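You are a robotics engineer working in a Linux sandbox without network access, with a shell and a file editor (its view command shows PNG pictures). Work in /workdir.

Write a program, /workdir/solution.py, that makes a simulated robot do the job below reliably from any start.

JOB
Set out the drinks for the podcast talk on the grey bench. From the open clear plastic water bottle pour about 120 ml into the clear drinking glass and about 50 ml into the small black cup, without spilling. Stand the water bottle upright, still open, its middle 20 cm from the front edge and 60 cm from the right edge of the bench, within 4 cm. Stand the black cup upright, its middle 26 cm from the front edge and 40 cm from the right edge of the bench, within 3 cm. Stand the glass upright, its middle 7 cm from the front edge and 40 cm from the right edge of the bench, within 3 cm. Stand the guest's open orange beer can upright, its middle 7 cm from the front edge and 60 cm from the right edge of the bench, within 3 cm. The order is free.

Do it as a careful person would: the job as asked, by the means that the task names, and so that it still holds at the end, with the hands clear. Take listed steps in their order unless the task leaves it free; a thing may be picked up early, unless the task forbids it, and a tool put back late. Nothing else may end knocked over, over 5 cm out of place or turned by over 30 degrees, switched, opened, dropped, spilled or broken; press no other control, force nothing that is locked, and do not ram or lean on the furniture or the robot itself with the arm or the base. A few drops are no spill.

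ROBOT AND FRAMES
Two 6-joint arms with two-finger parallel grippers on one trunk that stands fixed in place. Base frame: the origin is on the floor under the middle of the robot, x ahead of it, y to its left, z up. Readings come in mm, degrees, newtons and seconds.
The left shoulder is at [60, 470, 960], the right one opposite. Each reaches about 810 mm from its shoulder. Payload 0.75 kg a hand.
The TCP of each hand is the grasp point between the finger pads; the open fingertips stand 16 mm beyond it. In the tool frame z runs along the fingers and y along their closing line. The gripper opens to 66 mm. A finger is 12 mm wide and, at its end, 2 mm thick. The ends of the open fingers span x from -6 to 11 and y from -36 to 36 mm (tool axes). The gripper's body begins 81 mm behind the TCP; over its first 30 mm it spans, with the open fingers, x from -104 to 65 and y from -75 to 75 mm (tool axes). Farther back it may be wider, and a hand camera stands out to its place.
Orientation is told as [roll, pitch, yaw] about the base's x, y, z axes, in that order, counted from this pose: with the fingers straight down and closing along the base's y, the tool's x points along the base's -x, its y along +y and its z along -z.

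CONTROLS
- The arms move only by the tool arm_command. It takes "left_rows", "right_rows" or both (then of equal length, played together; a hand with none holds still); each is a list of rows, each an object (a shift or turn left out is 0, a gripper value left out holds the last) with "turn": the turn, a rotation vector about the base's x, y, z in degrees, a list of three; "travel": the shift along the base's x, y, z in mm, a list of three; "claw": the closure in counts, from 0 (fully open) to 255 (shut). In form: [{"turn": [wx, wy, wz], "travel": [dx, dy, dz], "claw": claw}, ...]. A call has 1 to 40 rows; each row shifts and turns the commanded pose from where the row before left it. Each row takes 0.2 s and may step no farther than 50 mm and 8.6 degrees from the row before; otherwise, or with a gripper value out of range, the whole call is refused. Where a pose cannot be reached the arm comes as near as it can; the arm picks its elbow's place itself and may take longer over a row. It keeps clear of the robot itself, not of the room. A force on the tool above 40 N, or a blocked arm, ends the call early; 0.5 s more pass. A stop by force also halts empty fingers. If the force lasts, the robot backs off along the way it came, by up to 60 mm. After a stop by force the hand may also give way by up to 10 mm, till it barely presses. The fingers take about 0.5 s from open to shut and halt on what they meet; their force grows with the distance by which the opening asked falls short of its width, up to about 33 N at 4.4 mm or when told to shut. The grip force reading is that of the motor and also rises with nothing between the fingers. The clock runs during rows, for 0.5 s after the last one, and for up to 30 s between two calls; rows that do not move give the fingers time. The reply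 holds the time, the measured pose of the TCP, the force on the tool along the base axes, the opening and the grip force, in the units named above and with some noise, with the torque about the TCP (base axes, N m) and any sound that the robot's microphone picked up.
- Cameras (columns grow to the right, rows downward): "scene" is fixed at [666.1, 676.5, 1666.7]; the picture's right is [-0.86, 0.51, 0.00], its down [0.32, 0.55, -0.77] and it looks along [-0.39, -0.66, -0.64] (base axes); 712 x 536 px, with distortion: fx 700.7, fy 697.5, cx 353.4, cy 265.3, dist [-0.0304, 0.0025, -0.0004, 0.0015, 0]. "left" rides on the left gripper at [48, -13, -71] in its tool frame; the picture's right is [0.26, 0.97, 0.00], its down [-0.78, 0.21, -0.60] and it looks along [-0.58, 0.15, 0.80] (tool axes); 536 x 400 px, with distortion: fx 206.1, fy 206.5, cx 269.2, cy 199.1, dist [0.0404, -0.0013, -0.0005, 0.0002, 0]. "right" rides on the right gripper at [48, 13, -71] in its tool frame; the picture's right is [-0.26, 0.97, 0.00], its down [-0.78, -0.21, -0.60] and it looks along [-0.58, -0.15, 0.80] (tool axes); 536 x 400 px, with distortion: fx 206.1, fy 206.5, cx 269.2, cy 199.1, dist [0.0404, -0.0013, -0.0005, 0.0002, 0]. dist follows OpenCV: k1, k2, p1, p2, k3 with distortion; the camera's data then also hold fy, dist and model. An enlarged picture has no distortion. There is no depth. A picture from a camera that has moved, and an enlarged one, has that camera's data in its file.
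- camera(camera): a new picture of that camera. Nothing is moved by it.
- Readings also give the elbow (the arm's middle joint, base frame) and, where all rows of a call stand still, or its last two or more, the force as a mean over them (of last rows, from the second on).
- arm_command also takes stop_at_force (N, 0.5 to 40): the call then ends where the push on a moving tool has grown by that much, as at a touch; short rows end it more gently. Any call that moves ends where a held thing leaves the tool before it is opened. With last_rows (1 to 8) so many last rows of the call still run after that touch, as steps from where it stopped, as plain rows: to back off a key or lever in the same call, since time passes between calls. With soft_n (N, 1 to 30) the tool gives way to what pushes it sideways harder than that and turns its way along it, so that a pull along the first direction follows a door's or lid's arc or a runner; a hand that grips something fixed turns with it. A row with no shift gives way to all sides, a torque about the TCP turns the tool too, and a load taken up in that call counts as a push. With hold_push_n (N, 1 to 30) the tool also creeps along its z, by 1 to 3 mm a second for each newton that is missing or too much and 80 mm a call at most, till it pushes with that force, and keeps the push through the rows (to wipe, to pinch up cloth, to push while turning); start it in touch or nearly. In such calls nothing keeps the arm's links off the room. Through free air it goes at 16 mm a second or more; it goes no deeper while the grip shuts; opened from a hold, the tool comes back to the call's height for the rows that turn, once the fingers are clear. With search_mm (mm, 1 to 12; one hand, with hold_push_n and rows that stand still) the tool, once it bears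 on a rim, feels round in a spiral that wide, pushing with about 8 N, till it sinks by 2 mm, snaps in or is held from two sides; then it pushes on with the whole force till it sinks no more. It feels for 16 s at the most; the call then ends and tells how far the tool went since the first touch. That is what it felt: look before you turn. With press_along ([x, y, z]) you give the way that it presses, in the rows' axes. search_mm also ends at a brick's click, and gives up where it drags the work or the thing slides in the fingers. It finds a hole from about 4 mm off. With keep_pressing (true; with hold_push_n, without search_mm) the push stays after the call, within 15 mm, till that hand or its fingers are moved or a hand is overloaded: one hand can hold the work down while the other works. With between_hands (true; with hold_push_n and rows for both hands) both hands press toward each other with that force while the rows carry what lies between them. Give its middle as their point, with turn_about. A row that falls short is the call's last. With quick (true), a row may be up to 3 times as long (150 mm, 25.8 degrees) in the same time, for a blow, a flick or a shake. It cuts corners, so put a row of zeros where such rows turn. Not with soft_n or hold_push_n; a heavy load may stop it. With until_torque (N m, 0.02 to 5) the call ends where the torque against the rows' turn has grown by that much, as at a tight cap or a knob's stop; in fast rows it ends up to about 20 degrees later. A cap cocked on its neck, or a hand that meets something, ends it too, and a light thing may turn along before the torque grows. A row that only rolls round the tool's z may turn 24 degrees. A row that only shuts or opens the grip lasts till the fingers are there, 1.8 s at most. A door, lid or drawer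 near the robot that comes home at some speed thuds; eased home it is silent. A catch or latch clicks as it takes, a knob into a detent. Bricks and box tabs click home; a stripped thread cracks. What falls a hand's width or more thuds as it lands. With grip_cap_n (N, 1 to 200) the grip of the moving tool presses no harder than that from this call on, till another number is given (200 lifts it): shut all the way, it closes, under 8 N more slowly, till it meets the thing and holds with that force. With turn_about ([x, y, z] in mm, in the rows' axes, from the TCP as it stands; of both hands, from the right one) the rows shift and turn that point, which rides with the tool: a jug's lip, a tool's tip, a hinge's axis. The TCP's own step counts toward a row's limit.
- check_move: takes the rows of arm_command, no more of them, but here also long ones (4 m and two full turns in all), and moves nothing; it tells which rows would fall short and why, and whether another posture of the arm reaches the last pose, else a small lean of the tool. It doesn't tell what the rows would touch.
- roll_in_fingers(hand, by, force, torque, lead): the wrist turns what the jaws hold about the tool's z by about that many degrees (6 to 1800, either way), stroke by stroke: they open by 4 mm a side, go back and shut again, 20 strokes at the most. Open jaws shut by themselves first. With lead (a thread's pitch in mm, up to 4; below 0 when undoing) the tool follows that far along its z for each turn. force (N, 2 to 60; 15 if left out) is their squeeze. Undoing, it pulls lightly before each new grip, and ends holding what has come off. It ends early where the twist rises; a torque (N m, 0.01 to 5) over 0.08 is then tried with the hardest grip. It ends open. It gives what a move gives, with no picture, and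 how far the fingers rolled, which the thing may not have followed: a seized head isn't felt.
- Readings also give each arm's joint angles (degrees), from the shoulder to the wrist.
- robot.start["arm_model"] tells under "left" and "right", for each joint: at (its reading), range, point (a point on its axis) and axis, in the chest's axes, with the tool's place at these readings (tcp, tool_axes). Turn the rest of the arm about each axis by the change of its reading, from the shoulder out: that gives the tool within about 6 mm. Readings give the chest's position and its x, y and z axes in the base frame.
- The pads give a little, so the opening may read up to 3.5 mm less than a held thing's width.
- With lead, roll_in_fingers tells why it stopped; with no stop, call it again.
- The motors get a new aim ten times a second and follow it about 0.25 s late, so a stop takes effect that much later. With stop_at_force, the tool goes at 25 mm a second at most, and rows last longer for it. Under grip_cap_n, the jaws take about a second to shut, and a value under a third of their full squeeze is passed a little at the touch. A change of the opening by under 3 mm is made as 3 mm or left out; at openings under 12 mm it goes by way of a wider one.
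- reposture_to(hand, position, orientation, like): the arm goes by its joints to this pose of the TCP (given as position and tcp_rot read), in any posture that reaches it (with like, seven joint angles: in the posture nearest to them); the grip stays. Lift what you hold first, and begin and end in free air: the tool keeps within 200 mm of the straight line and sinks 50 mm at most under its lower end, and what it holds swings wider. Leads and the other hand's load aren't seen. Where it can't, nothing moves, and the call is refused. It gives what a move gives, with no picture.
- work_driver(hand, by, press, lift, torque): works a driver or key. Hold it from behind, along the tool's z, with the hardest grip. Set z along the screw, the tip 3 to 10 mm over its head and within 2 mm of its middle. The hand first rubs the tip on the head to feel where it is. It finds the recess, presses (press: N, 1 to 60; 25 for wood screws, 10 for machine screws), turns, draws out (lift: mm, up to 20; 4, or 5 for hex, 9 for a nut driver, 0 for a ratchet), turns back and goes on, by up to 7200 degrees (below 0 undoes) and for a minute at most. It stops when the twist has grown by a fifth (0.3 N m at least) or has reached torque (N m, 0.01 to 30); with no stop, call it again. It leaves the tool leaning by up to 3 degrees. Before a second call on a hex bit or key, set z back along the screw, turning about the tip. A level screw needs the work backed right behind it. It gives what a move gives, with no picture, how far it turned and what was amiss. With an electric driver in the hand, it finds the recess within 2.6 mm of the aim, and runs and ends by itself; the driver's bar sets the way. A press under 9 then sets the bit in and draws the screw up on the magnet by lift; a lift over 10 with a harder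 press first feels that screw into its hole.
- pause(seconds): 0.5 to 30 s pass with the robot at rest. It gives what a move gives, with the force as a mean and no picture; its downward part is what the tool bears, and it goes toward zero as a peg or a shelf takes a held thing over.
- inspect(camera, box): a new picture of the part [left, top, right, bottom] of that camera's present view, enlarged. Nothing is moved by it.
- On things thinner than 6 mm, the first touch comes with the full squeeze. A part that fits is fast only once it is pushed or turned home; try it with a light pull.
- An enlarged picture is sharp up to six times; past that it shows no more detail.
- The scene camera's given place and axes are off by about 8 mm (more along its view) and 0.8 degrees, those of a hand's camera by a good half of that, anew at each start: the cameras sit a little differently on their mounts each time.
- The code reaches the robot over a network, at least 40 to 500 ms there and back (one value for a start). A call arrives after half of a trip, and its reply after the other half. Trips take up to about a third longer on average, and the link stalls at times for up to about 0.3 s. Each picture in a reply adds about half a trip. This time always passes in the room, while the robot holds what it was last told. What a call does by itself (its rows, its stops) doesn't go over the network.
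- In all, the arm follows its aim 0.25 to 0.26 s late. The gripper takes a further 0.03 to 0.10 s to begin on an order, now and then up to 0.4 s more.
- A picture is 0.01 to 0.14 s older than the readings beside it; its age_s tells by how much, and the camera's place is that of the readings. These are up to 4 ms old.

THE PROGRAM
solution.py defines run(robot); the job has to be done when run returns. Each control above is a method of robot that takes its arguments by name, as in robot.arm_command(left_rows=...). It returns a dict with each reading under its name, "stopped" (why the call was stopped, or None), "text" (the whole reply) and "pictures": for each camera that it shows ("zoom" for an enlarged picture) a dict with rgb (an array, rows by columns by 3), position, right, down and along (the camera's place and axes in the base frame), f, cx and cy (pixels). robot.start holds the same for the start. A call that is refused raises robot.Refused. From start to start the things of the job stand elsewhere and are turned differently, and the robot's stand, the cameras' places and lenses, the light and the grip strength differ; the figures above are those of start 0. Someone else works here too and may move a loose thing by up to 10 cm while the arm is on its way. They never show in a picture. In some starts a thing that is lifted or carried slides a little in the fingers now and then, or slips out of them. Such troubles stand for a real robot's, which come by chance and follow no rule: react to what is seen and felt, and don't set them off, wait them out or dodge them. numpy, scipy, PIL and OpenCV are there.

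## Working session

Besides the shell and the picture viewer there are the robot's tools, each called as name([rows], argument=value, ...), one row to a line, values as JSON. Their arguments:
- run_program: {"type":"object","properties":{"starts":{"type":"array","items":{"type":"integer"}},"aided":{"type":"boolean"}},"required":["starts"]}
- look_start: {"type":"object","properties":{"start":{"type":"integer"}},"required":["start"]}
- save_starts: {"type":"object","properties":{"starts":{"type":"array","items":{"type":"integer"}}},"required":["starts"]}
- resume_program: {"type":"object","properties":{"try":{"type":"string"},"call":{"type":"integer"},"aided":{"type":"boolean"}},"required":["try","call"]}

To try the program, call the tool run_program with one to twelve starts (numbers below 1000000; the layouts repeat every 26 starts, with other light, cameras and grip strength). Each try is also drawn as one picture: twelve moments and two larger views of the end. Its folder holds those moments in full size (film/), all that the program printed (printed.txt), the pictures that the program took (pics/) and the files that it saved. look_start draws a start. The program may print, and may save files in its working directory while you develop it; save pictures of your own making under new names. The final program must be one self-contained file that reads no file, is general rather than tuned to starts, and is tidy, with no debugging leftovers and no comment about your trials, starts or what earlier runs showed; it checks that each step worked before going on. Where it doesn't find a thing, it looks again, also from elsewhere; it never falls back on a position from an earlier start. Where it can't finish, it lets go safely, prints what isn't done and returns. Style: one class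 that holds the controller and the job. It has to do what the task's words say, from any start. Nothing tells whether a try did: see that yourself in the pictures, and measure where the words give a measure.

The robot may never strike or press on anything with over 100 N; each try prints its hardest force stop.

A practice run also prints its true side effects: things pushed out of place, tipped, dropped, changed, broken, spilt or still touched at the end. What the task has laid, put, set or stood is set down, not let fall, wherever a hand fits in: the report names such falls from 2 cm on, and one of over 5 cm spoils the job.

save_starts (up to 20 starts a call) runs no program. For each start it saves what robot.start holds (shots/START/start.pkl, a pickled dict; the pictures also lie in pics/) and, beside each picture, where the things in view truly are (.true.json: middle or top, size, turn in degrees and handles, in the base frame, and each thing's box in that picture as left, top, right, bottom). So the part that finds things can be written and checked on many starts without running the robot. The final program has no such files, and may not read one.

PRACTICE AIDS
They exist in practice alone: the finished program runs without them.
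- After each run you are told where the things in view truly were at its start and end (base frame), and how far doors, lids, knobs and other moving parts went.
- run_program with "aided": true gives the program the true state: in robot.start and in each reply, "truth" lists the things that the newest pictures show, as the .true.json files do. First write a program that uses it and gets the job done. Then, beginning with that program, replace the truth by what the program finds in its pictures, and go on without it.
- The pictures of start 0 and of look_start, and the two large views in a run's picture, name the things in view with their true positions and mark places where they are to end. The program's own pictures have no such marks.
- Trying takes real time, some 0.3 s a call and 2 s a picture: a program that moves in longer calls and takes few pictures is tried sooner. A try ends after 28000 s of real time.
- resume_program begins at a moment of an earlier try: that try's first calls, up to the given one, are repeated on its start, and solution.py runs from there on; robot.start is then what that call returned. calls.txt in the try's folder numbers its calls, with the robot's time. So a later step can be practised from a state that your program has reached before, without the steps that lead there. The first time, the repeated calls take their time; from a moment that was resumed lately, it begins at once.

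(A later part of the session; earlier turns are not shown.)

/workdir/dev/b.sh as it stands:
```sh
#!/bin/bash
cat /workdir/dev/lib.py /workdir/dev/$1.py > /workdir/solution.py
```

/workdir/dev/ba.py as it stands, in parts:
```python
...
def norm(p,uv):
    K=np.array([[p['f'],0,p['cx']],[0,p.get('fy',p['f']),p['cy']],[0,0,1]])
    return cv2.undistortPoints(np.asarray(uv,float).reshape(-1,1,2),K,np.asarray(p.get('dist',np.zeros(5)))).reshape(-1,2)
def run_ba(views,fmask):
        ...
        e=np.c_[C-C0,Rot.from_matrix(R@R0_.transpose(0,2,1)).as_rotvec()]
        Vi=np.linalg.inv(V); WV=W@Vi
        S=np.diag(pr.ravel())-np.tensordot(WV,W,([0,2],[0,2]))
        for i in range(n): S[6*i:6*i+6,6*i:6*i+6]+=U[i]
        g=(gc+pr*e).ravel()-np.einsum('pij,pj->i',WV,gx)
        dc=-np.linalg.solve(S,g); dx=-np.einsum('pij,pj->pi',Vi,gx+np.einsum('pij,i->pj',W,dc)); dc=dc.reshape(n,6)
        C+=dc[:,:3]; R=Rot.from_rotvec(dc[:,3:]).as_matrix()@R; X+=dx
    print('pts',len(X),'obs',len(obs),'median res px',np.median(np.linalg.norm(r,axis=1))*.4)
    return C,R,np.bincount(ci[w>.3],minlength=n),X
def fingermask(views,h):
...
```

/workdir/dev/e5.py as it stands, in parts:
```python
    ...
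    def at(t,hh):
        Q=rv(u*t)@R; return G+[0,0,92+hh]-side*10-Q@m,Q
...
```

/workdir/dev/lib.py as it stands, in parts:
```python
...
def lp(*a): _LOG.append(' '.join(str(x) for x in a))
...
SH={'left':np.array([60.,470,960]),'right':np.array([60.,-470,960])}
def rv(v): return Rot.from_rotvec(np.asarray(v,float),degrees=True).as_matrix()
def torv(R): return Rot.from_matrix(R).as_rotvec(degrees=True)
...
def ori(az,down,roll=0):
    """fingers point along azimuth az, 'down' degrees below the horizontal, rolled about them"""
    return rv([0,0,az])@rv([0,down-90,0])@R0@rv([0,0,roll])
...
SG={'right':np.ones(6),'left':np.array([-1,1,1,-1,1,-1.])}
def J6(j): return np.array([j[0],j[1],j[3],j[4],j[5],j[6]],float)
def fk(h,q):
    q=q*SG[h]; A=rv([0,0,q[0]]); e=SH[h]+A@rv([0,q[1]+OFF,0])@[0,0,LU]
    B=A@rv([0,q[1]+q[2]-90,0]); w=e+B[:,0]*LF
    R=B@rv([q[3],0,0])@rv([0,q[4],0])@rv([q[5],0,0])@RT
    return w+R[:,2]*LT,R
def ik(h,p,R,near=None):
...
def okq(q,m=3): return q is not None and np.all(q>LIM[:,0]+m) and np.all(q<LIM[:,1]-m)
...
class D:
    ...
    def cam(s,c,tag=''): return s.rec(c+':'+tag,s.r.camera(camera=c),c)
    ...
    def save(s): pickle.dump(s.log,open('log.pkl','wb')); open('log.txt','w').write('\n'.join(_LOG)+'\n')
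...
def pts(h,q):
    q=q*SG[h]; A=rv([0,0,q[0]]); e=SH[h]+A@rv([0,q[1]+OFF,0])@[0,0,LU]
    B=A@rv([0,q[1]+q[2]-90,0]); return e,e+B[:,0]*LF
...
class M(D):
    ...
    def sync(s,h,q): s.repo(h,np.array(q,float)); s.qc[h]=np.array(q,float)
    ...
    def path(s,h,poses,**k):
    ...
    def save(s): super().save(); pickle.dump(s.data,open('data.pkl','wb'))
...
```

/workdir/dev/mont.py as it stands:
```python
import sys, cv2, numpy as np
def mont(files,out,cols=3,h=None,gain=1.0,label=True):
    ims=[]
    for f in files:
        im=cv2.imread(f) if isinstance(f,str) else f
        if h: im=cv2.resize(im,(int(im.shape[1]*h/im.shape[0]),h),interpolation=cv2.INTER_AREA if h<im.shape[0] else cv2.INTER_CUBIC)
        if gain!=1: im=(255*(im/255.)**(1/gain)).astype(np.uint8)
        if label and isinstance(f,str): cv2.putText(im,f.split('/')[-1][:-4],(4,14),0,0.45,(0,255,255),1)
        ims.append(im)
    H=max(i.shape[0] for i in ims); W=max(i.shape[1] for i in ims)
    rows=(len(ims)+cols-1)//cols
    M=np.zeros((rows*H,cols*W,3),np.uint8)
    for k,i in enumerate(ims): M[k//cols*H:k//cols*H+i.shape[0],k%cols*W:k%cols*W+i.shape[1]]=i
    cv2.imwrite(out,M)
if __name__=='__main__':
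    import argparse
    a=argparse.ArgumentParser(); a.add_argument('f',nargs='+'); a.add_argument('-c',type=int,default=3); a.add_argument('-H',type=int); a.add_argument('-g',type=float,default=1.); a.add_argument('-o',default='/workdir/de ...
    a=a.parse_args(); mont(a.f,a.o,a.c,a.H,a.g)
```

View /workdir/dev/m.png

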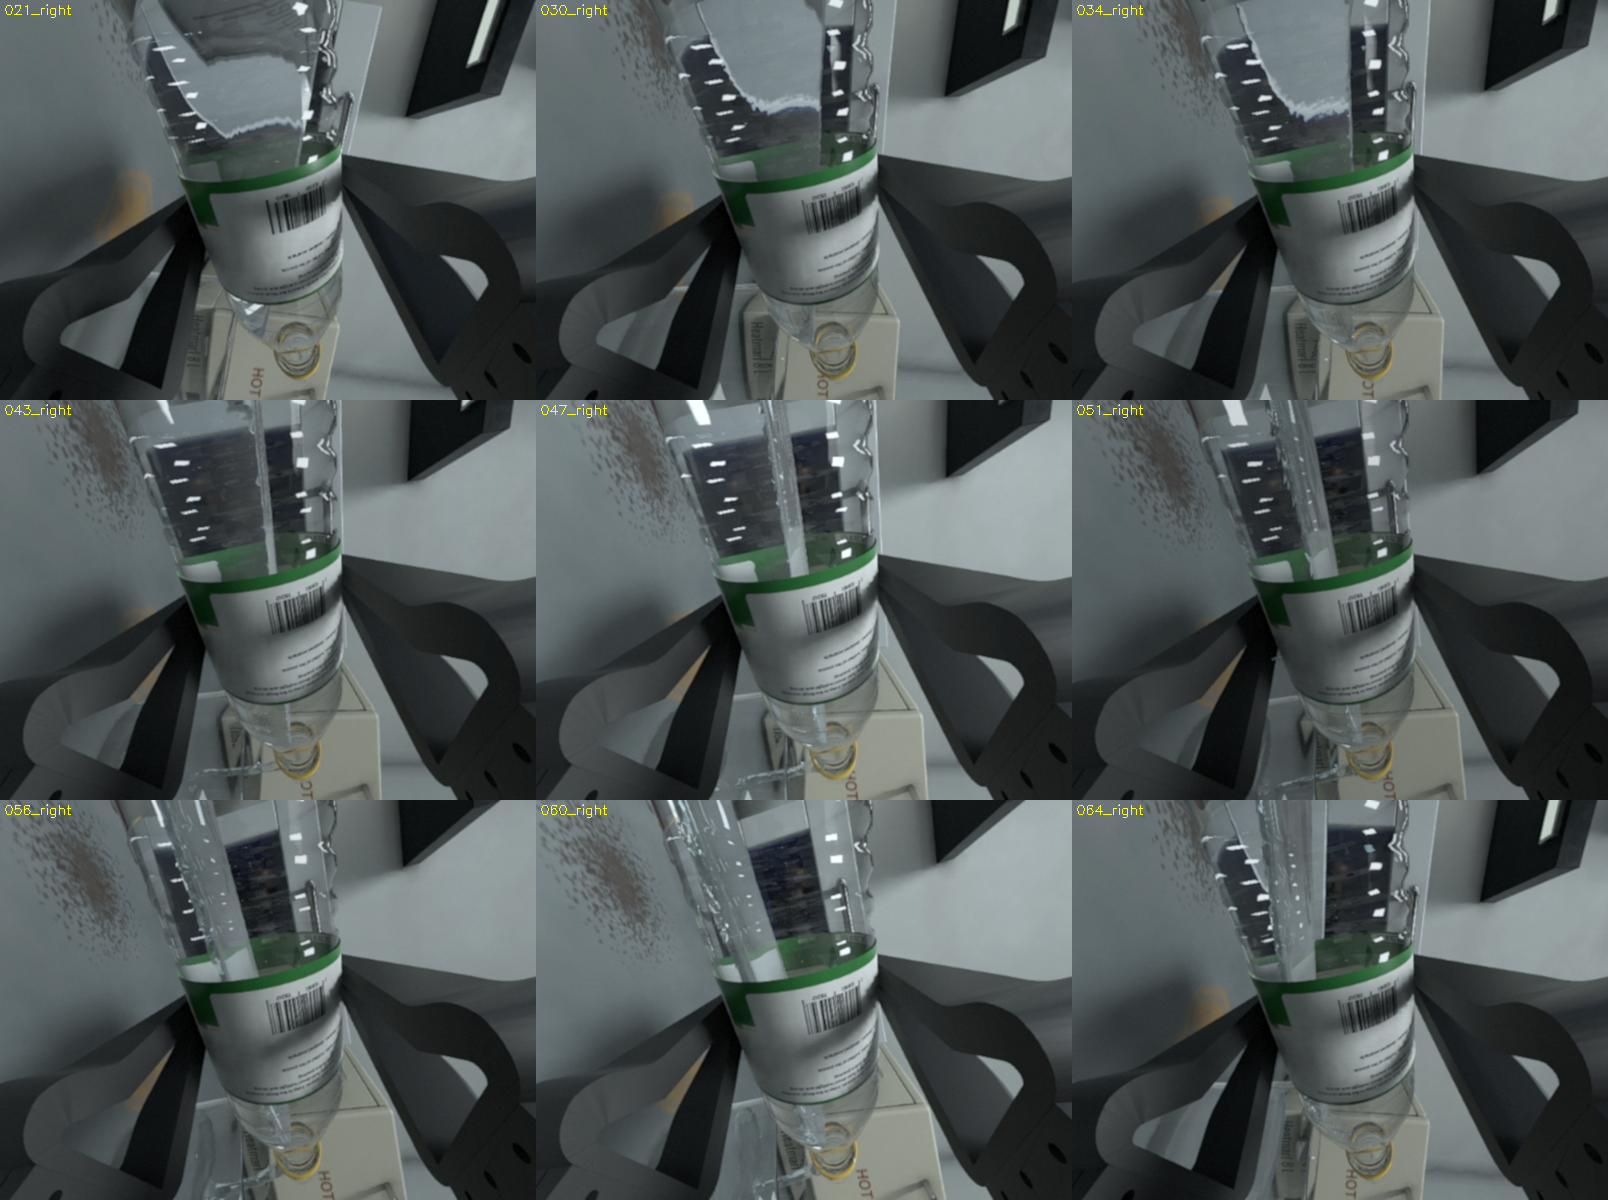

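```bash
cd /workdir; cat > dev/vis.py <<'E'
def camR(p):
    M=np.stack([p['right'],p['down'],p['along']],1); u,_,v=np.linalg.svd(M); return u@v
def rays(p,uv):
    K=np.array([[p['f'],0,p['cx']],[0,p.get('fy',p['f']),p['cy']],[0,0,1]])
    x=cv2.undistortPoints(np.asarray(uv,float).reshape(-1,1,2),K,np.asarray(p.get('dist',np.zeros(5)))).reshape(-1,2)
    x=np.c_[x,np.ones(len(x))]; return x/np.linalg.norm(x,axis=1,keepdims=True)
def gray(p):
    return (255*(p['rgb'].astype(np.float32).mean(2)/255)**.7)
def segments(p,mask=None,minlen=14):
    g=gray(p).astype(np.uint8)
    S=cv2.createLineSegmentDetector(cv2.LSD_REFINE_STD,.8,.7,1.5).detect(g)[0].reshape(-1,2,2).astype(float)+.125
    L=np.linalg.norm(S[:,0]-S[:,1],axis=1); ok=L>minlen
    if mask is not None:
        for f in (.15,.5,.85):
            m=np.clip((S[:,0]*f+S[:,1]*(1-f)).astype(int),0,[g.shape[1]-1,g.shape[0]-1]); ok&=mask[m[:,1],m[:,0]]>0
    return S[ok],L[ok]
def manhattan(p,mask=None,prior=np.zeros(3),sig=4.,dbg=False):
    S,L=segments(p,mask); R=rv(prior)@camR(p)
    a=rays(p,S[:,0])@R.T; b=rays(p,S[:,1])@R.T
    n=np.cross(a,b); n/=np.linalg.norm(n,axis=1,keepdims=True); m=a+b; m/=np.linalg.norm(m,axis=1,keepdims=True)
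    sd=np.radians(.12+25/L**1.15)
    sep=np.sqrt(np.maximum(1-m**2,.02))
    g=np.arange(-3,3.01,.25)*sig; W=np.stack(np.meshgrid(g,g,g),-1).reshape(-1,3); W=W[np.linalg.norm(W,axis=1)<=3*sig]
    Rs=Rot.from_rotvec(W,degrees=True).as_matrix().astype(np.float32)
    e=np.einsum('wij,nj->wni',Rs,n.astype(np.float32))/np.hypot(sd[:,None]*sep,np.radians(sig*.14)).astype(np.float32)
    sc=np.exp(-.5*(e**2).min(2))@np.sqrt(L/20)-.25*((W/sig)**2).sum(1)
    Q=Rs[sc.argmax()].astype(float)
    for it in range(8):
        N=n@Q.T; s=np.hypot(sd[:,None]*sep,np.radians(sig*.14)*.6**it); k=np.abs(N/s).argmin(1); i=np.arange(len(N))
        r=N[i,k]/s[i,k]; w=np.exp(-r*r/6)*(sep[i,k]>.2); J=np.cross(N,np.eye(3)[k])/s[i,k][:,None]
        H=(J.T*w)@J+np.eye(3)/np.radians(sig)**2
        Q=Rot.from_rotvec(-np.linalg.solve(H,(J.T*w)@r+np.radians(torv(Q))/np.radians(sig)**2)).as_matrix()@Q
    cov=np.linalg.inv(H)*(180/np.pi)**2
    if dbg:
        im=p['rgb'].copy()
        for s_,k_,w_ in zip(S,k,w): cv2.line(im,tuple(s_[0].astype(int)),tuple(s_[1].astype(int)),[(255,0,0),(0,255,0),(0,100,255)][k_] if w_>.4 else (255,255,0),1)
        return torv(Q@rv(prior)),cov,im
    return torv(Q@rv(prior)),cov
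def handmask(h):
    m=np.full((400,536),255,np.uint8)
    for P in ([(0,250),(200,160),(228,185),(190,400),(0,400)],[(536,150),(325,125),(320,170),(440,400),(536,400)]):
        P=np.array(P)
        if h=='left': P=P*[-1,1]+[540,0]
        cv2.fillPoly(m,[P],0)
    return m
E
cat > dev/t.py <<'E'
import sys,time; sys.path.insert(0,'/workdir/dev')
exec(open('/workdir/dev/lib.py').read()); exec(open('/workdir/dev/vis.py').read())
from mont import mont
ims=[]
for run in ['005_start10','005_start4']:
    L=pickle.load(open(f'/workdir/runs/{run}/log.pkl','rb')); C,R,cnt,X=pickle.load(open(f'/workdir/runs/{run}/ba.pkl','rb'))
    t=time.time()
    for v,r,k in zip(L,R,cnt):
        h=v['tag'].split(':')[0]
        w,cov,im=manhattan(v['pic'],handmask(h) if h!='scene' else None,sig=4 if h!='scene' else 1,dbg=True)
        if h!='left': print(f"{v['tag']:26s}",np.round(w,1),np.round(np.sqrt(np.diag(cov)),2),'BA',k,np.round(torv(r@camR(v['pic']).T),1))
        if h!='scene': ims.append(im[...,::-1].copy())
    print((time.time()-t)/len(L))
mont([ims[i] for i in (0,2,4,8,13,22)],'/workdir/dev/m.png',3)
E
python3 dev/t.py
```

```text
scene:                     [-0.6  0.3 -0.4] [0.07 0.08 0.06] BA 30 [-0.7  0.4  0. ]
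right:start                [ 2.1  2.6 -1.8] [0.15 0.15 0.1 ] BA 24 [ 2.2  0.2 -0. ]
right:0 350 1200 85 0      [ 2.8 -3.   0.4] [0.11 0.19 0.11] BA 27 [ 2.9 -1.3  0.1]
right:25 350 1200 85 0     [ 2.7 -0.8 -2.2] [0.15 0.16 0.13] BA 28 [ 2.  -1.6 -0.4]
right:50 350 1200 85 0     [ 2.2  1.2 -1.5] [0.19 0.14 0.13] BA 7 [ 2.4  0.1 -0.5]
right:50 420 1200 80 0     [ 3.4 -2.9 -1.2] [0.23 0.19 0.1 ] BA 9 [ 3.1  1.  -0.3]
right:50 420 1200 80 -40   [ 2.4  0.3 -1.3] [0.18 0.19 0.08] BA 6 [ 2.4  0.5 -0. ]
right:50 420 1200 80 40    [ 2.6  4.3 -1.1] [0.1  0.11 0.11] BA 16 [ 3.1  0.1 -0.3]
right:35 420 1200 80 0     [ 2.4  1.3 -1.3] [0.11 0.2  0.12] BA 15 [ 2.3  0.3 -0.7]
right:35 560 1200 55 0     [ 3.2  0.6 -0.3] [0.16 0.19 0.18] BA 22 [3.4 0.6 0.4]
right:50 500 1200 45 0     [ 3.   2.  -0.9] [0.06 0.13 0.07] BA 10 [3.2 1.5 0.1]
right:30 500 1150 60 0     [ 3.   0.6 -1.6] [0.12 0.16 0.18] BA 46 [ 3.4  0.3 -0.4]
right:20 420 1120 75 0     [ 2.9 -0.4 -2.4] [0.14 0.11 0.13] BA 16 [ 3.2  3.2 -1.2]
right:30 400 1150 45 0     [ 3.9  0.3 -0.4] [0.16 0.16 0.27] BA 42 [ 3.6  0.3 -0.5]
right:30 450 1120 30 0     [ 4.5 -0.   1.5] [0.11 0.18 0.3 ] BA 45 [ 3.6  0.6 -0.5]
right:30 450 1150 30 80    [ 3.7 -0.  -1.1] [0.09 0.15 0.17] BA 46 [ 4.   0.  -0.4]
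right:30 450 1150 30 -80   [ 3.1  1.4 -1.3] [0.07 0.09 0.12] BA 2 [ 1.9  0.8 -0.6]
right:25 350 1200 85 0     [ 2.5 -0.9 -2.2] [0.15 0.16 0.13] BA 32 [ 2.  -1.5 -0.7]
0.06999645233154297
scene:                     [ 0.6 -0.7 -0.2] [0.09 0.07 0.04] BA 11 [ 0.5 -0.   0.3]
right:start                [ 0.2 -2.   1.3] [0.14 0.16 0.07] BA 17 [ 0.9  0.4 -0.2]
right:0 350 1200 85 0      [-1.6 -4.2  2.6] [0.17 0.26 0.13] BA 0 [0. 0. 0.]
right:25 350 1200 85 0     [-0.6 -2.5  1.3] [0.14 0.14 0.11] BA 20 [-0.  -0.2  0.5]
right:50 350 1200 85 0     [ 0.4 -2.7  1.7] [0.26 0.16 0.11] BA 17 [0.8 0.4 0.3]
right:50 420 1200 80 0     [ 0.1 -4.   1.3] [0.15 0.3  0.09] BA 15 [0.6 0.  0.3]
right:50 420 1200 80 -40   [ 0.6 -2.7  1.3] [0.13 0.16 0.08] BA 6 [ 1.8 -2.4 -0.1]
right:50 420 1200 80 40    [ 0.1 -5.1  1.3] [0.11 0.35 0.11] BA 20 [ 0.3  0.2 -0.3]
right:35 420 1200 80 0     [-0.4 -2.4  1.3] [0.11 0.21 0.13] BA 23 [ 0.2 -0.   0.1]
right:35 560 1200 55 0     [-1.  -2.6  0.6] [0.12 0.2  0.13] BA 19 [-0.3  0.   0. ]
right:50 500 1200 45 0     [-0.6 -3.2  1.2] [0.07 0.19 0.06] BA 26 [ 0.  -0.7  0.2]
right:30 500 1150 60 0     [-1.3 -2.9  1.4] [0.14 0.18 0.2 ] BA 33 [-0.7 -0.2  0.4]
right:20 420 1120 75 0     [-1.2 -3.1  0.8] [0.18 0.13 0.12] BA 12 [-0.8  0.6  0.4]
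right:30 400 1150 45 0     [-1.3 -3.5  1.9] [0.14 0.18 0.23] BA 26 [-0.8 -0.2  0.7]
right:30 450 1120 30 0     [-1.6 -3.3  1.8] [0.11 0.17 0.24] BA 24 [-1.2 -0.4  0.4]
right:30 450 1150 30 80    [-1.7  0.2  2. ] [0.09 0.34 0.1 ] BA 19 [-1.9 -0.2 -0.7]
right:30 450 1150 30 -80   [-1.7 -3.3  1.8] [0.07 0.08 0.15] BA 9 [-1.2 -0.1  0.5]
right:25 350 1200 85 0     [-0.8 -2.6  1.3] [0.14 0.14 0.1 ] BA 14 [-0.  -0.2  0.5]
0.07332783426557268
```

View /workdir/dev/m.png

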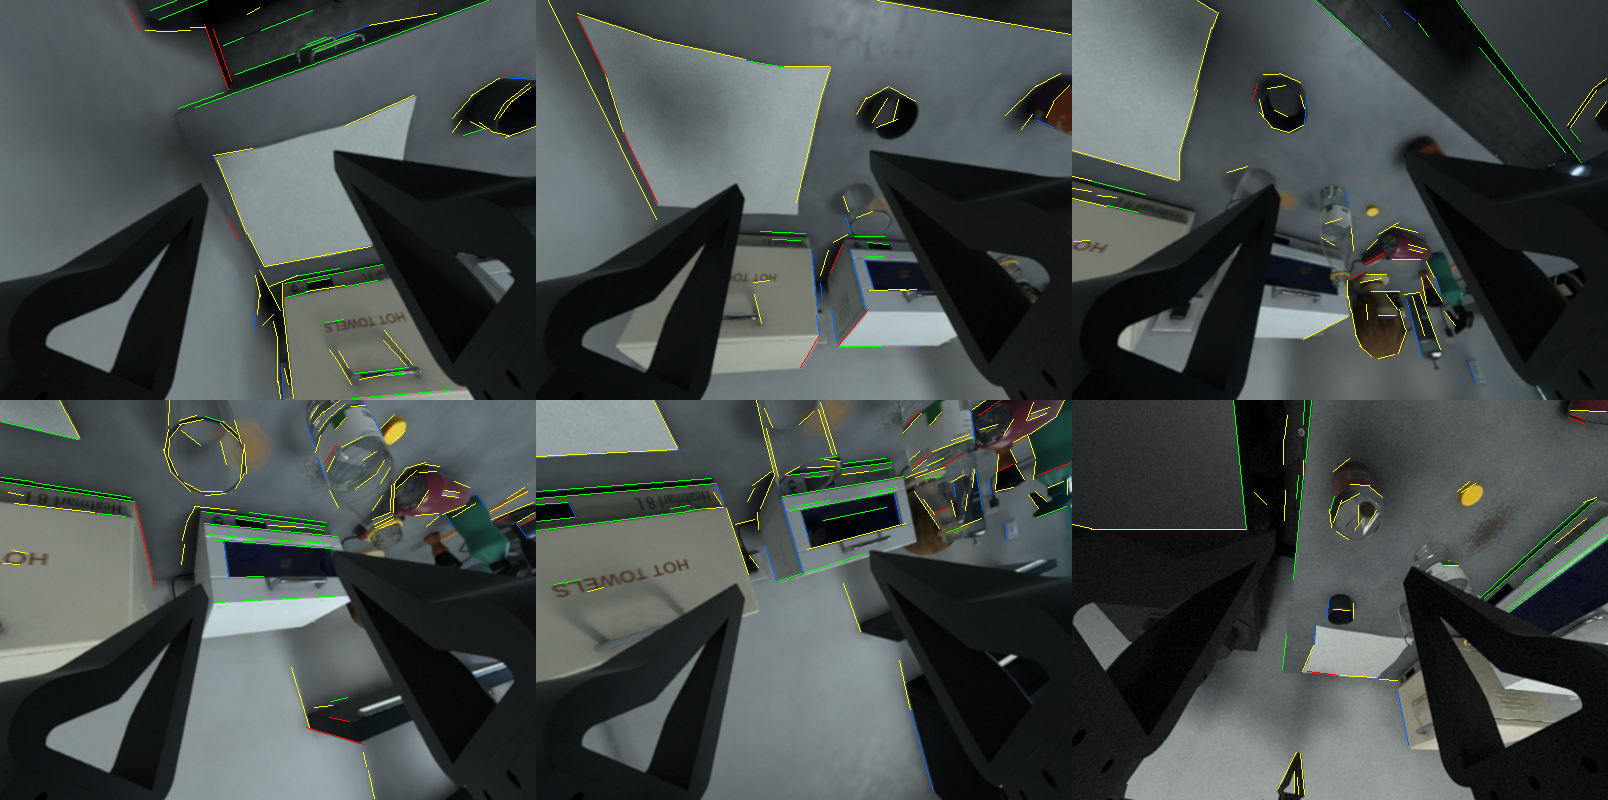

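```bash
cd /workdir; cat > dev/t.py <<'E'
import sys,time; sys.path.insert(0,'/workdir/dev')
exec(open('/workdir/dev/lib.py').read()); exec(open('/workdir/dev/vis.py').read())
from scipy.optimize import least_squares
for run in ['005_start10','005_start4']:
  L=pickle.load(open(f'/workdir/runs/{run}/log.pkl','rb'))
  for h in SH:
    V=[v for v in L if v['tag'].startswith(h)]
    SS=[segments(v['pic'],handmask(h),20) for v in V]
    w0=np.median([manhattan(v['pic'],handmask(h))[0] for v in V],0)
    def res(x,free):
        out=[]
        for i,(v,(S,Ln)) in enumerate(zip(V,SS)):
            p=dict(v['pic'])
            if free: p['f']*=1+x[0]/100; p['fy']*=1+x[1]/100; p['cx']+=x[2]; p['cy']+=x[3]; p['dist']=p['dist']+[x[4]/100,0,0,0,0]
            R=rv(x[5+3*i:8+3*i])@camR(p); a=rays(p,S[:,0])@R.T; b=rays(p,S[:,1])@R.T; m=a+b; m/=np.linalg.norm(m,axis=1,keepdims=True)
            n=np.cross(a,b); ang=np.linalg.norm(n,axis=1,keepdims=True)
            r=n/ang/np.sqrt(np.maximum(1-m**2,.02))*Ln[:,None]/2
            out.append(r[np.arange(len(r)),np.abs(r).argmin(1)])
            out.append((x[5+3*i:8+3*i]-w0)*.05)
        return np.concatenate(out)
    for free in (0,1):
        x=np.r_[np.zeros(5),np.tile(w0,len(V))]
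        for fs in (.6,.25): o=least_squares(res,x,args=(free,),loss='cauchy',f_scale=fs,max_nfev=25); x=o.x
        r=np.abs(o.fun); print(run,h,free,np.round(x[:5],2),'cost',round(o.cost,1),'n<.15',(r<.15).sum(),'n<.5',(r<.5).sum(),len(r),'w',np.round(np.median(x[5:].reshape(-1,3),0),1),np.round(np.std(x[5:].reshape(-1,3),0),1))
E
time python3 dev/t.py
```

```text
005_start10 left 0 [   69.62  -124.54    -3.32 -1213.15   814.95] cost 62.0 n<.15 269 n<.5 436 865 w [-2.2  1.1 -0.5] [0.9 3.8 1.6]
005_start10 left 1 [-1.7  -1.07 -1.   -1.4  -0.  ] cost 61.8 n<.15 267 n<.5 444 865 w [-2.   1.3 -0.6] [0.7 3.  1.3]
005_start10 right 0 [  0.    15.75  19.49 -38.17 -11.63] cost 61.0 n<.15 280 n<.5 444 879 w [ 2.9  0.4 -1.3] [0.9 1.1 1.1]
005_start10 right 1 [ 0.56  0.07 -0.28 -0.85 -0.07] cost 60.9 n<.15 277 n<.5 448 879 w [ 2.9  0.6 -1.2] [0.8 1.1 1.1]
005_start4 left 0 [       -0.39  -5888557.45   4081754.03 -30273849.2     412032.75] cost 78.7 n<.15 297 n<.5 472 999 w [ 0.5  0.3 -3. ] [1.1 1.2 1. ]
005_start4 left 1 [-1.07 -1.35 -0.74  0.36 -0.11] cost 78.4 n<.15 299 n<.5 478 999 w [ 0.6  0.3 -3.1] [1.2 1.4 1.1]
005_start4 right 0 [ -0.     3.34  13.24 -25.95  25.65] cost 56.3 n<.15 297 n<.5 457 851 w [-0.9 -2.9  1.3] [0.8 0.7 0.5]
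005_start4 right 1 [-0.46 -0.31 -0.89 -0.24  0.16] cost 56.2 n<.15 302 n<.5 455 851 w [-0.9 -2.8  1.3] [0.7 0.7 0.4]
real	0m47.562s
user	1m16.987s
sys	0m0.229s
```

```bash
cd /workdir
sed -i 's/    return C,R,np.bincount(ci\[w>.3\],minlength=n),X/    run_ba.obs=(ci[w>.3],pi[w>.3],uv[w>.3]); return C,R,np.bincount(ci[w>.3],minlength=n),X/; s/pickle.dump((C,R,cnt,X),open(sys.argv\[1\]+.\/ba.pkl.,.wb.))/pickle.dump((C,R,cnt,X),open(sys.argv[1]+"\/ba.pkl","wb")); pickle.dump(run_ba.obs,open(sys.argv[1]+"\/obs.pkl","wb"))/' dev/ba.py
python3 dev/ba.py runs/005_start4 | head -1;  python3 dev/ba.py runs/005_start10 | head -1
cat > dev/pba.py <<'E'
import sys,time; sys.path.insert(0,'/workdir/dev')
exec(open('/workdir/dev/lib.py').read()); exec(open('/workdir/dev/vis.py').read())
from scipy.optimize import least_squares
def axes(h,q):
    qq=q*SG[h]; A=rv([0,0,qq[0]]); e,w=pts(h,q); B=A@rv([0,qq[1]+qq[2]-90,0]); C=B@rv([qq[3],0,0]); p,R=fk(h,q)
    return np.array([[0,0,1.],A[:,1],A[:,1],B[:,0],C[:,1],R[:,2]]),np.array([SH[h],SH[h],e,w,w,w]),p,R
def grav(h,q):
    ax,pt,p,R=axes(h,q); e,w=pts(h,q)
    M=[(0.8,(SH[h]+e)/2,1),(0.75,(e+w)/2,2),(0.15,w+R[:,2]*40,4),(0.55,w+R[:,2]*100-R[:,0]*20,5)]
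    return np.array([sum(np.cross(c-pt[j],[0,0,-9.81*m])@ax[j] for m,c,k in M if k>=j)/1000 for j in range(6)])
for run in sys.argv[1:]:
    L=pickle.load(open(f'/workdir/runs/{run}/log.pkl','rb')); ci,pi,uv=pickle.load(open(f'/workdir/runs/{run}/obs.pkl','rb'))
    k=np.bincount(pi)[pi]>=2; ci,pi,uv=ci[k],np.unique(pi[k],return_inverse=True)[1],uv[k]
    H=[v['tag'].split(':')[0] for v in L]; C0=np.array([v['pic']['position'] for v in L]); Rc=np.array([camR(v['pic']) for v in L])
    K=[None if h=='scene' else (*axes(h,J6(v['state'][h+'_joint angles'])),grav(h,J6(v['state'][h+'_joint angles']))) for v,h in zip(L,H)]
    li=[];LN=[];LM=[];LL=[]
    for i,(v,h) in enumerate(zip(L,H)):
        S,Ln=segments(v['pic'],None if h=='scene' else handmask(h),25); a=rays(v['pic'],S[:,0]); b=rays(v['pic'],S[:,1])
        n=np.cross(a,b); LN.append(n/np.linalg.norm(n,axis=1,keepdims=True)); m=a+b; LM.append(m/np.linalg.norm(m,axis=1,keepdims=True)); LL.append(Ln); li+=[i]*len(Ln)
    LN,LM,LL,li=np.vstack(LN),np.vstack(LM),np.concatenate(LL),np.array(li)
    blocks={'mount':(6,[4,4,4,.4,.4,.4]),'off':(6,[2.]*6),'sag':(6,[.3,.3,.3,2,2,2]),'back':(6,[1.]*6),'base':(6,[4,4,4,3,3,3]),'toolrot':(3,[3.]*3)}
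    def poses(x,use):
        C=C0.copy(); R=Rc.copy(); per=sum(blocks[b][0] for b in use)
        for i,h in enumerate(H):
            if h=='scene': C[i]+=x[:3]; R[i]=rv(x[3:6])@R[i]; continue
            o=6+per*(h=='left'); ax,pt,p,T,g=K[i]; dq=np.zeros(6); w=np.zeros(3); t=np.zeros(3)
            for b in use:
                y=x[o:o+blocks[b][0]]; o+=len(y)
                if b=='mount': t+=T@y[:3]; w+=T@y[3:]
                if b=='off': dq+=y
                if b=='sag': dq+=y*g
                if b=='back': dq+=y*np.tanh(g/.05)
                if b=='base': w+=y[3:]; t+=y[:3]+np.cross(np.radians(y[3:]),C0[i]-p)
                if b=='toolrot': w+=T@y; t+=np.cross(np.radians(T@y),C0[i]-p)
            w+=dq@ax; t+=np.radians(dq)@np.cross(ax,C0[i]-pt); C[i]+=t; R[i]=rv(w)@R[i]
        return C,R
    def res(x,use,sig,lw):
        C,R=poses(x,use); d=np.einsum('nij,nj->ni',R[ci],np.c_[uv,np.ones(len(uv))]); d/=np.linalg.norm(d,axis=1,keepdims=True)
        P=np.eye(3)-d[:,:,None]*d[:,None,:]; wt=np.ones(len(d))
        for it in range(2):
            A=np.zeros((pi.max()+1,3,3)); b=np.zeros((pi.max()+1,3)); np.add.at(A,pi,P*wt[:,None,None]); np.add.at(b,pi,np.einsum('nij,nj->ni',P,C[ci])*wt[:,None])
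            X=np.linalg.solve(A,b[...,None])[...,0]; wt=1/((X[pi]-C[ci])**2).sum(1)
        c=np.einsum('nji,nj->ni',R[ci],X[pi]-C[ci]); r=(c[:,:2]/c[:,2:]-uv)*206
        n=np.einsum('nij,nj->ni',R[li],LN); m=np.einsum('nij,nj->ni',R[li],LM); e=n/np.sqrt(np.maximum(1-m**2,.02))*LL[:,None]/2
        e=e[np.arange(len(e)),np.abs(e).argmin(1)]
        return np.r_[r.ravel(),np.tanh(e/lw)*lw,x/sig*.3]
    for use in (['mount','base'],['mount','off'],['mount','off','sag'],['mount','off','sag','back'],['mount','base','toolrot'],['mount','off','sag','back','base','toolrot']):
        s1=np.concatenate([blocks[b][1] for b in use]); sig=np.r_[8,8,8,.8,.8,.8,s1,s1]; x=np.zeros(len(sig))
        for lw in (2,.7): o=least_squares(res,x,args=(use,sig,lw),loss='soft_l1',f_scale=.4,x_scale=sig,max_nfev=12); x=o.x
        n=len(uv)*2; print(run,use,'cost',round(o.cost,1),'med px',np.round(np.median(np.hypot(*o.fun[:n].reshape(-1,2).T)),3),'lines<.2',(np.abs(o.fun[n:n+len(li)])<.2).sum())
        if len(use) in (2,4,6): print('   R',np.round(x[6:6+len(s1)],1)); print('   L',np.round(x[6+len(s1):],1))
E
time OMP_NUM_THREADS=1 python3 dev/pba.py 005_start10 005_start4
```

```text
pts 187 obs 863 median res px 0.26374777150847367
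pts 198 obs 841 median res px 0.22913729565750618
005_start10 ['mount', 'base'] cost 363.0 med px 0.749 lines<.2 181
   R [  2.6   4.8  -3.5  -0.3   0.2   0.6 -12.9   0.2   3.1   4.8   0.6  -1.2]
   L [ -6.3  -0.5  -5.9  -0.1   0.6   1.8   2.8   0.7 -11.1  -6.4   2.2   1.3]
005_start10 ['mount', 'off'] cost 157.4 med px 0.293 lines<.2 479
   R [ 5.1  1.6 -1.9 -0.6  0.  -0.1 -0.5 -0.3  0.3  1.8 -1.1  1.8]
   L [-3.3  0.8 -5.2  0.3  0.3  0.   1.1 -0.2  0.  -2.9 -0.7  0.5]
005_start10 ['mount', 'off', 'sag'] cost 156.8 med px 0.291 lines<.2 475
005_start10 ['mount', 'off', 'sag', 'back'] cost 156.2 med px 0.289 lines<.2 477
   R [ 5.2  1.6 -3.3 -0.6  0.  -0.1 -0.5 -0.2 -0.2  1.8 -2.7  1.8 -0.   0.   0.1 -1.2 -0.5  1.8 -0.  -0.1 -0.1  0.1  1.9 -0.1]
   L [-2.8  1.  -6.5  0.3  0.2  0.   1.1  0.2 -0.3 -2.9 -0.8  0.5  0.  -0.   0.   0.7 -0.3  2.9 -0.   0.  -0.1 -0.1  0.3 -0.4]
005_start10 ['mount', 'base', 'toolrot'] cost 362.2 med px 0.741 lines<.2 182
005_start10 ['mount', 'off', 'sag', 'back', 'base', 'toolrot'] cost 155.2 med px 0.286 lines<.2 481
   R [ 4.7  1.7 -3.4 -0.3 -0.  -0.1 -0.6 -0.2 -0.4  1.9 -1.8  0.9  0.  -0.   0.1 -1.7 -0.6  2.2  0.  -0.  -0.1  0.1  1.2 -0.2 -0.9  0.9 -2.9 -0.1 -0.3  0.1 -0.3  0.2  1. ]
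   L [-2.9  0.6 -5.1  0.  -0.  -0.   1.   0.3  0.3 -2.9 -0.8  0.2  0.  -0.  -0.1  0.4  0.   2.2  0.   0.1  0.1 -0.   0.1 -0.3  0.9  0.1  1.3 -0.3 -0.2  0.   0.3  0.3  0.4]
005_start4 ['mount', 'base'] cost 248.8 med px 0.494 lines<.2 358
   R [-4.8 -5.   6.1 -0.4  0.4 -0.8  0.  -0.  -0.  -1.3 -3.6  1.1]
   L [-0.6 -1.2  4.7  0.3 -0.3  2.9  1.3 -0.5  0.8  0.4  0.8 -0.2]
005_start4 ['mount', 'off'] cost 153.4 med px 0.291 lines<.2 500
   R [-1.2 -0.5  1.9  0.1 -0.1 -0.1  0.7  0.2 -0.6 -1.8 -1.4 -1.5]
   L [-1.9 -2.3  7.   0.4 -0.2  0.2  0.  -0.3  0.3 -0.2  0.7  2.8]
005_start4 ['mount', 'off', 'sag'] cost 152.6 med px 0.289 lines<.2 500
005_start4 ['mount', 'off', 'sag', 'back'] cost 152.0 med px 0.287 lines<.2 497
   R [-1.  -0.4  2.   0.1 -0.2 -0.1  0.7  0.2 -0.1 -1.8 -1.6 -1.5  0.  -0.  -0.1  4.1  0.1 -0.   0.   0.1 -0.  -0.3  0.1 -0.2]
   L [-2.1 -2.3  5.6  0.4 -0.2  0.2  0.  -0.3 -0.6 -0.2  1.6  2.8 -0.   0.   0.2  0.8 -0.5  2.1  0.  -0.1 -0.1 -0.1 -0.3 -0.3]
005_start4 ['mount', 'base', 'toolrot'] cost 248.0 med px 0.496 lines<.2 357
005_start4 ['mount', 'off', 'sag', 'back', 'base', 'toolrot'] cost 150.6 med px 0.288 lines<.2 497
   R [-1.4 -0.7  2.  -0.  -0.  -0.   0.8  0.3 -0.  -1.8 -1.5 -0.5  0.  -0.  -0.1  3.4  0.1 -0.4 -0.   0.1 -0.  -0.2  0.  -0.1 -0.  -0.  -0.   0.  -0.2 -0.   0.1 -0.2 -1.1]
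   L [-2.5 -2.8  5.5  0.2  0.   0.1  0.2 -0.1 -0.6 -0.2  1.6  0.8 -0.  -0.   0.2  0.8 -0.5  1.8  0.  -0.  -0.2 -0.1 -0.2 -0.3  1.6 -0.8  0.5 -0.1 -0.1 -0.3  0.2 -0.2  2. ]
real	0m40.903s
user	0m40.510s
sys	0m0.220s
```

```bash
cd /workdir
cat > dev/e6.py <<'E'
def run(robot):
    d=M(robot); h='right'; rng=np.random.default_rng(5); d.cam('scene'); Q=[]
    while len(Q)<48:
        p=rng.uniform([300,-460,1130],[520,-130,1260]); 
        if p[1]>-230 and p[2]<1210: continue
        low=len(Q)%2
        R=ori(rng.uniform(-5,70),rng.uniform(-5,25) if low else rng.uniform(35,88),rng.uniform(-100,100) if rng.random()<.6 else 0)
        if low and rng.random()<.3: R=R@rv([0,0,rng.choice([-1,1])*70])
        q=ik(h,p,R,np.zeros(6))
        if not okq(q,8) or abs(q[4])<15 or np.linalg.norm((p-R[:,2]*200-SH[h])[:2])<190: continue
        Q.append(q)
    Q.sort(key=lambda q:(q[4]<0,q[3]))
    for q in Q:
        try: d.sync(h,q)
        except robot.Refused as e: lp('refused',q,e); continue
        d.cam(h,'')
    d.save()
E
dev/b.sh e6
```

```text
(no output)
```

run_program(starts=[10,4,5], aided=true)

```text
start 10: the program ran to its end; ended at 101 s after 97 calls; force stops 0; side effects: none; picture: runs/011_start10/film.png
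truly, at the start (base frame, mm): water bottle middle [552.0, 12.0, 1021.0], turned 144.0 degrees; glass middle [598.0, -145.0, 961.0], turned 144.0 degrees; mixing cup middle [410.0, -163.0, 940.0], turned -173.0 degrees; open beer can middle [364.0, 99.0, 972.0], turned 64.0 degrees; face towel middle [521.0, -426.0, 918.0], its own corners [[366.0, -267.0, 918.0], [363.0, -570.0, 921.0], [667.0, -578.0, 918.0], [669.0, -276.0, 918.0]], 100% lying open; green spray bottle trigger middle [678.0, 524.0, 1105.0], turned to -0.0 degrees (shut 0.0, open 20.0); green spray bottle middle [647.0, 513.0, 1032.0], turned -160.0 degrees; hair dryer middle [667.0, 318.0, 942.0], turned -90.0 degrees
truly, at the end (base frame, mm): water bottle middle [552.0, 12.0, 1021.0], turned 144.0 degrees; glass middle [598.0, -145.0, 961.0], turned 144.0 degrees; mixing cup middle [410.0, -163.0, 940.0], turned -173.0 degrees; open beer can middle [364.0, 99.0, 972.0], turned 64.0 degrees; green spray bottle trigger middle [678.0, 524.0, 1105.0], turned to -0.0 degrees (shut 0.0, open 20.0); face towel middle [521.0, -426.0, 918.0], its own corners [[366.0, -267.0, 918.0], [363.0, -570.0, 921.0], [667.0, -578.0, 918.0], [669.0, -276.0, 918.0]], 100% lying open; green spray bottle middle [647.0, 513.0, 1032.0], turned -160.0 degrees; hair dryer middle [667.0, 318.0, 942.0], turned -90.0 degrees; towel warmer door middle [742.0, -395.0, 1062.0], turned to -0.0 degrees (shut 0.0, open 88.0)
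truly, parts that move: green spray bottle trigger turns from 0 (shut) to 20 (open) degrees: -0 at the start, -0 to -0 on the way, -0 at the end; towel warmer door turns from 0 (shut) to 88 (open) degrees: -0 at the start, -0 to -0 on the way, -0 at the end; UV steriliser door turns from 0 (shut) to 88 (open) degrees: -0 at the start, -0 to -0 on the way, -0 at the end; UV steriliser power key slides from 0 (shut) to 2 (open) mm: -0 at the start, -0 to -0 on the way, -0 at the end; stock cabinet top drawer slides from 0 (shut) to 430 (open) mm: 0 at the start, 0 to 0 on the way, 0 at the end; towel warmer power key slides from 0 (shut) to 2 (open) mm: -0 at the start, -0 to -0 on the way, -0 at the end

start 4: the program ran to its end; ended at 109 s after 97 calls; force stops 0; side effects: none; picture: runs/011_start4/film.png
truly, at the start (base frame, mm): water bottle middle [622.0, 48.0, 1021.0], turned -151.0 degrees; glass middle [569.0, -159.0, 961.0], turned 9.0 degrees; mixing cup middle [402.0, -166.0, 940.0], turned 85.0 degrees; work bench top [660.0, 300.0, 915.0], turned -90.0 degrees; open beer can middle [408.0, 256.0, 972.0], turned 44.0 degrees; green spray bottle trigger middle [678.0, 524.0, 1105.0], turned to -0.0 degrees (shut 0.0, open 20.0); green spray bottle middle [648.0, 513.0, 1032.0], turned -160.0 degrees; hair dryer middle [667.0, 318.0, 942.0], turned -90.0 degrees; face towel middle [521.0, -426.0, 918.0], its own corners [[366.0, -267.0, 918.0], [363.0, -570.0, 921.0], [667.0, -578.0, 918.0], [669.0, -276.0, 918.0]], 100% lying open
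truly, at the end (base frame, mm): water bottle middle [622.0, 48.0, 1021.0], turned -151.0 degrees; glass middle [569.0, -159.0, 961.0], turned 9.0 degrees; mixing cup middle [402.0, -166.0, 940.0], turned 85.0 degrees; work bench top [660.0, 300.0, 915.0], turned -90.0 degrees; open beer can middle [408.0, 256.0, 972.0], turned 44.0 degrees; green spray bottle trigger middle [678.0, 524.0, 1105.0], turned to -0.0 degrees (shut 0.0, open 20.0); green spray bottle middle [648.0, 513.0, 1032.0], turned -160.0 degrees; face towel middle [521.0, -426.0, 918.0], its own corners [[366.0, -267.0, 918.0], [363.0, -570.0, 921.0], [667.0, -578.0, 918.0], [669.0, -276.0, 918.0]], 100% lying open; hair dryer middle [667.0, 318.0, 942.0], turned -90.0 degrees
truly, parts that move: green spray bottle trigger turns from 0 (shut) to 20 (open) degrees: -0 at the start, -0 to -0 on the way, -0 at the end; towel warmer door turns from 0 (shut) to 88 (open) degrees: -0 at the start, -0 to -0 on the way, -0 at the end; UV steriliser door turns from 0 (shut) to 88 (open) degrees: -0 at the start, -0 to -0 on the way, -0 at the end; towel warmer power key slides from 0 (shut) to 2 (open) mm: -0 at the start, -0 to -0 on the way, -0 at the end; UV steriliser power key slides from 0 (shut) to 2 (open) mm: -0 at the start, -0 to -0 on the way, -0 at the end

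start 5: the program ran to its end; ended at 104 s after 97 calls; force stops 0; side effects: none; picture: runs/011_start5/film.png
truly, at the start (base frame, mm): water bottle middle [526.0, -39.0, 1021.0], turned -171.0 degrees; glass middle [559.0, -173.0, 961.0], turned 91.0 degrees; mixing cup middle [436.0, -202.0, 940.0], turned 159.0 degrees; open beer can middle [327.0, 229.0, 972.0], turned 6.0 degrees; green spray bottle trigger middle [678.0, 524.0, 1105.0], turned to -0.0 degrees (shut 0.0, open 20.0); green spray bottle middle [648.0, 513.0, 1032.0], turned -160.0 degrees; hair dryer middle [667.0, 318.0, 942.0], turned -90.0 degrees; face towel middle [521.0, -426.0, 918.0], its own corners [[366.0, -267.0, 918.0], [363.0, -570.0, 921.0], [667.0, -578.0, 918.0], [669.0, -276.0, 918.0]], 100% lying open
truly, at the end (base frame, mm): water bottle middle [526.0, -39.0, 1021.0], turned -171.0 degrees; glass middle [559.0, -173.0, 961.0], turned 91.0 degrees; mixing cup middle [436.0, -202.0, 940.0], turned 159.0 degrees; open beer can middle [327.0, 229.0, 972.0], turned 6.0 degrees; green spray bottle trigger middle [678.0, 524.0, 1105.0], turned to -0.0 degrees (shut 0.0, open 20.0); green spray bottle middle [648.0, 513.0, 1032.0], turned -160.0 degrees; face towel middle [521.0, -426.0, 918.0], its own corners [[366.0, -267.0, 918.0], [363.0, -570.0, 921.0], [667.0, -578.0, 918.0], [669.0, -276.0, 918.0]], 100% lying open; hair dryer middle [667.0, 318.0, 942.0], turned -90.0 degrees
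truly, parts that move: green spray bottle trigger turns from 0 (shut) to 20 (open) degrees: -0 at the start, -0 to -0 on the way, -0 at the end; towel warmer door turns from 0 (shut) to 88 (open) degrees: -0 at the start, -0 to -0 on the way, -0 at the end; UV steriliser door turns from 0 (shut) to 88 (open) degrees: -0 at the start, -0 to -0 on the way, -0 at the end; UV steriliser power key slides from 0 (shut) to 2 (open) mm: -0 at the start, -0 to -0 on the way, -0 at the end; stock cabinet top drawer slides from 0 (shut) to 430 (open) mm: 0 at the start, 0 to 0 on the way, 0 at the end; towel warmer power key slides from 0 (shut) to 2 (open) mm: -0 at the start, -0 to -0 on the way, -0 at the end
```

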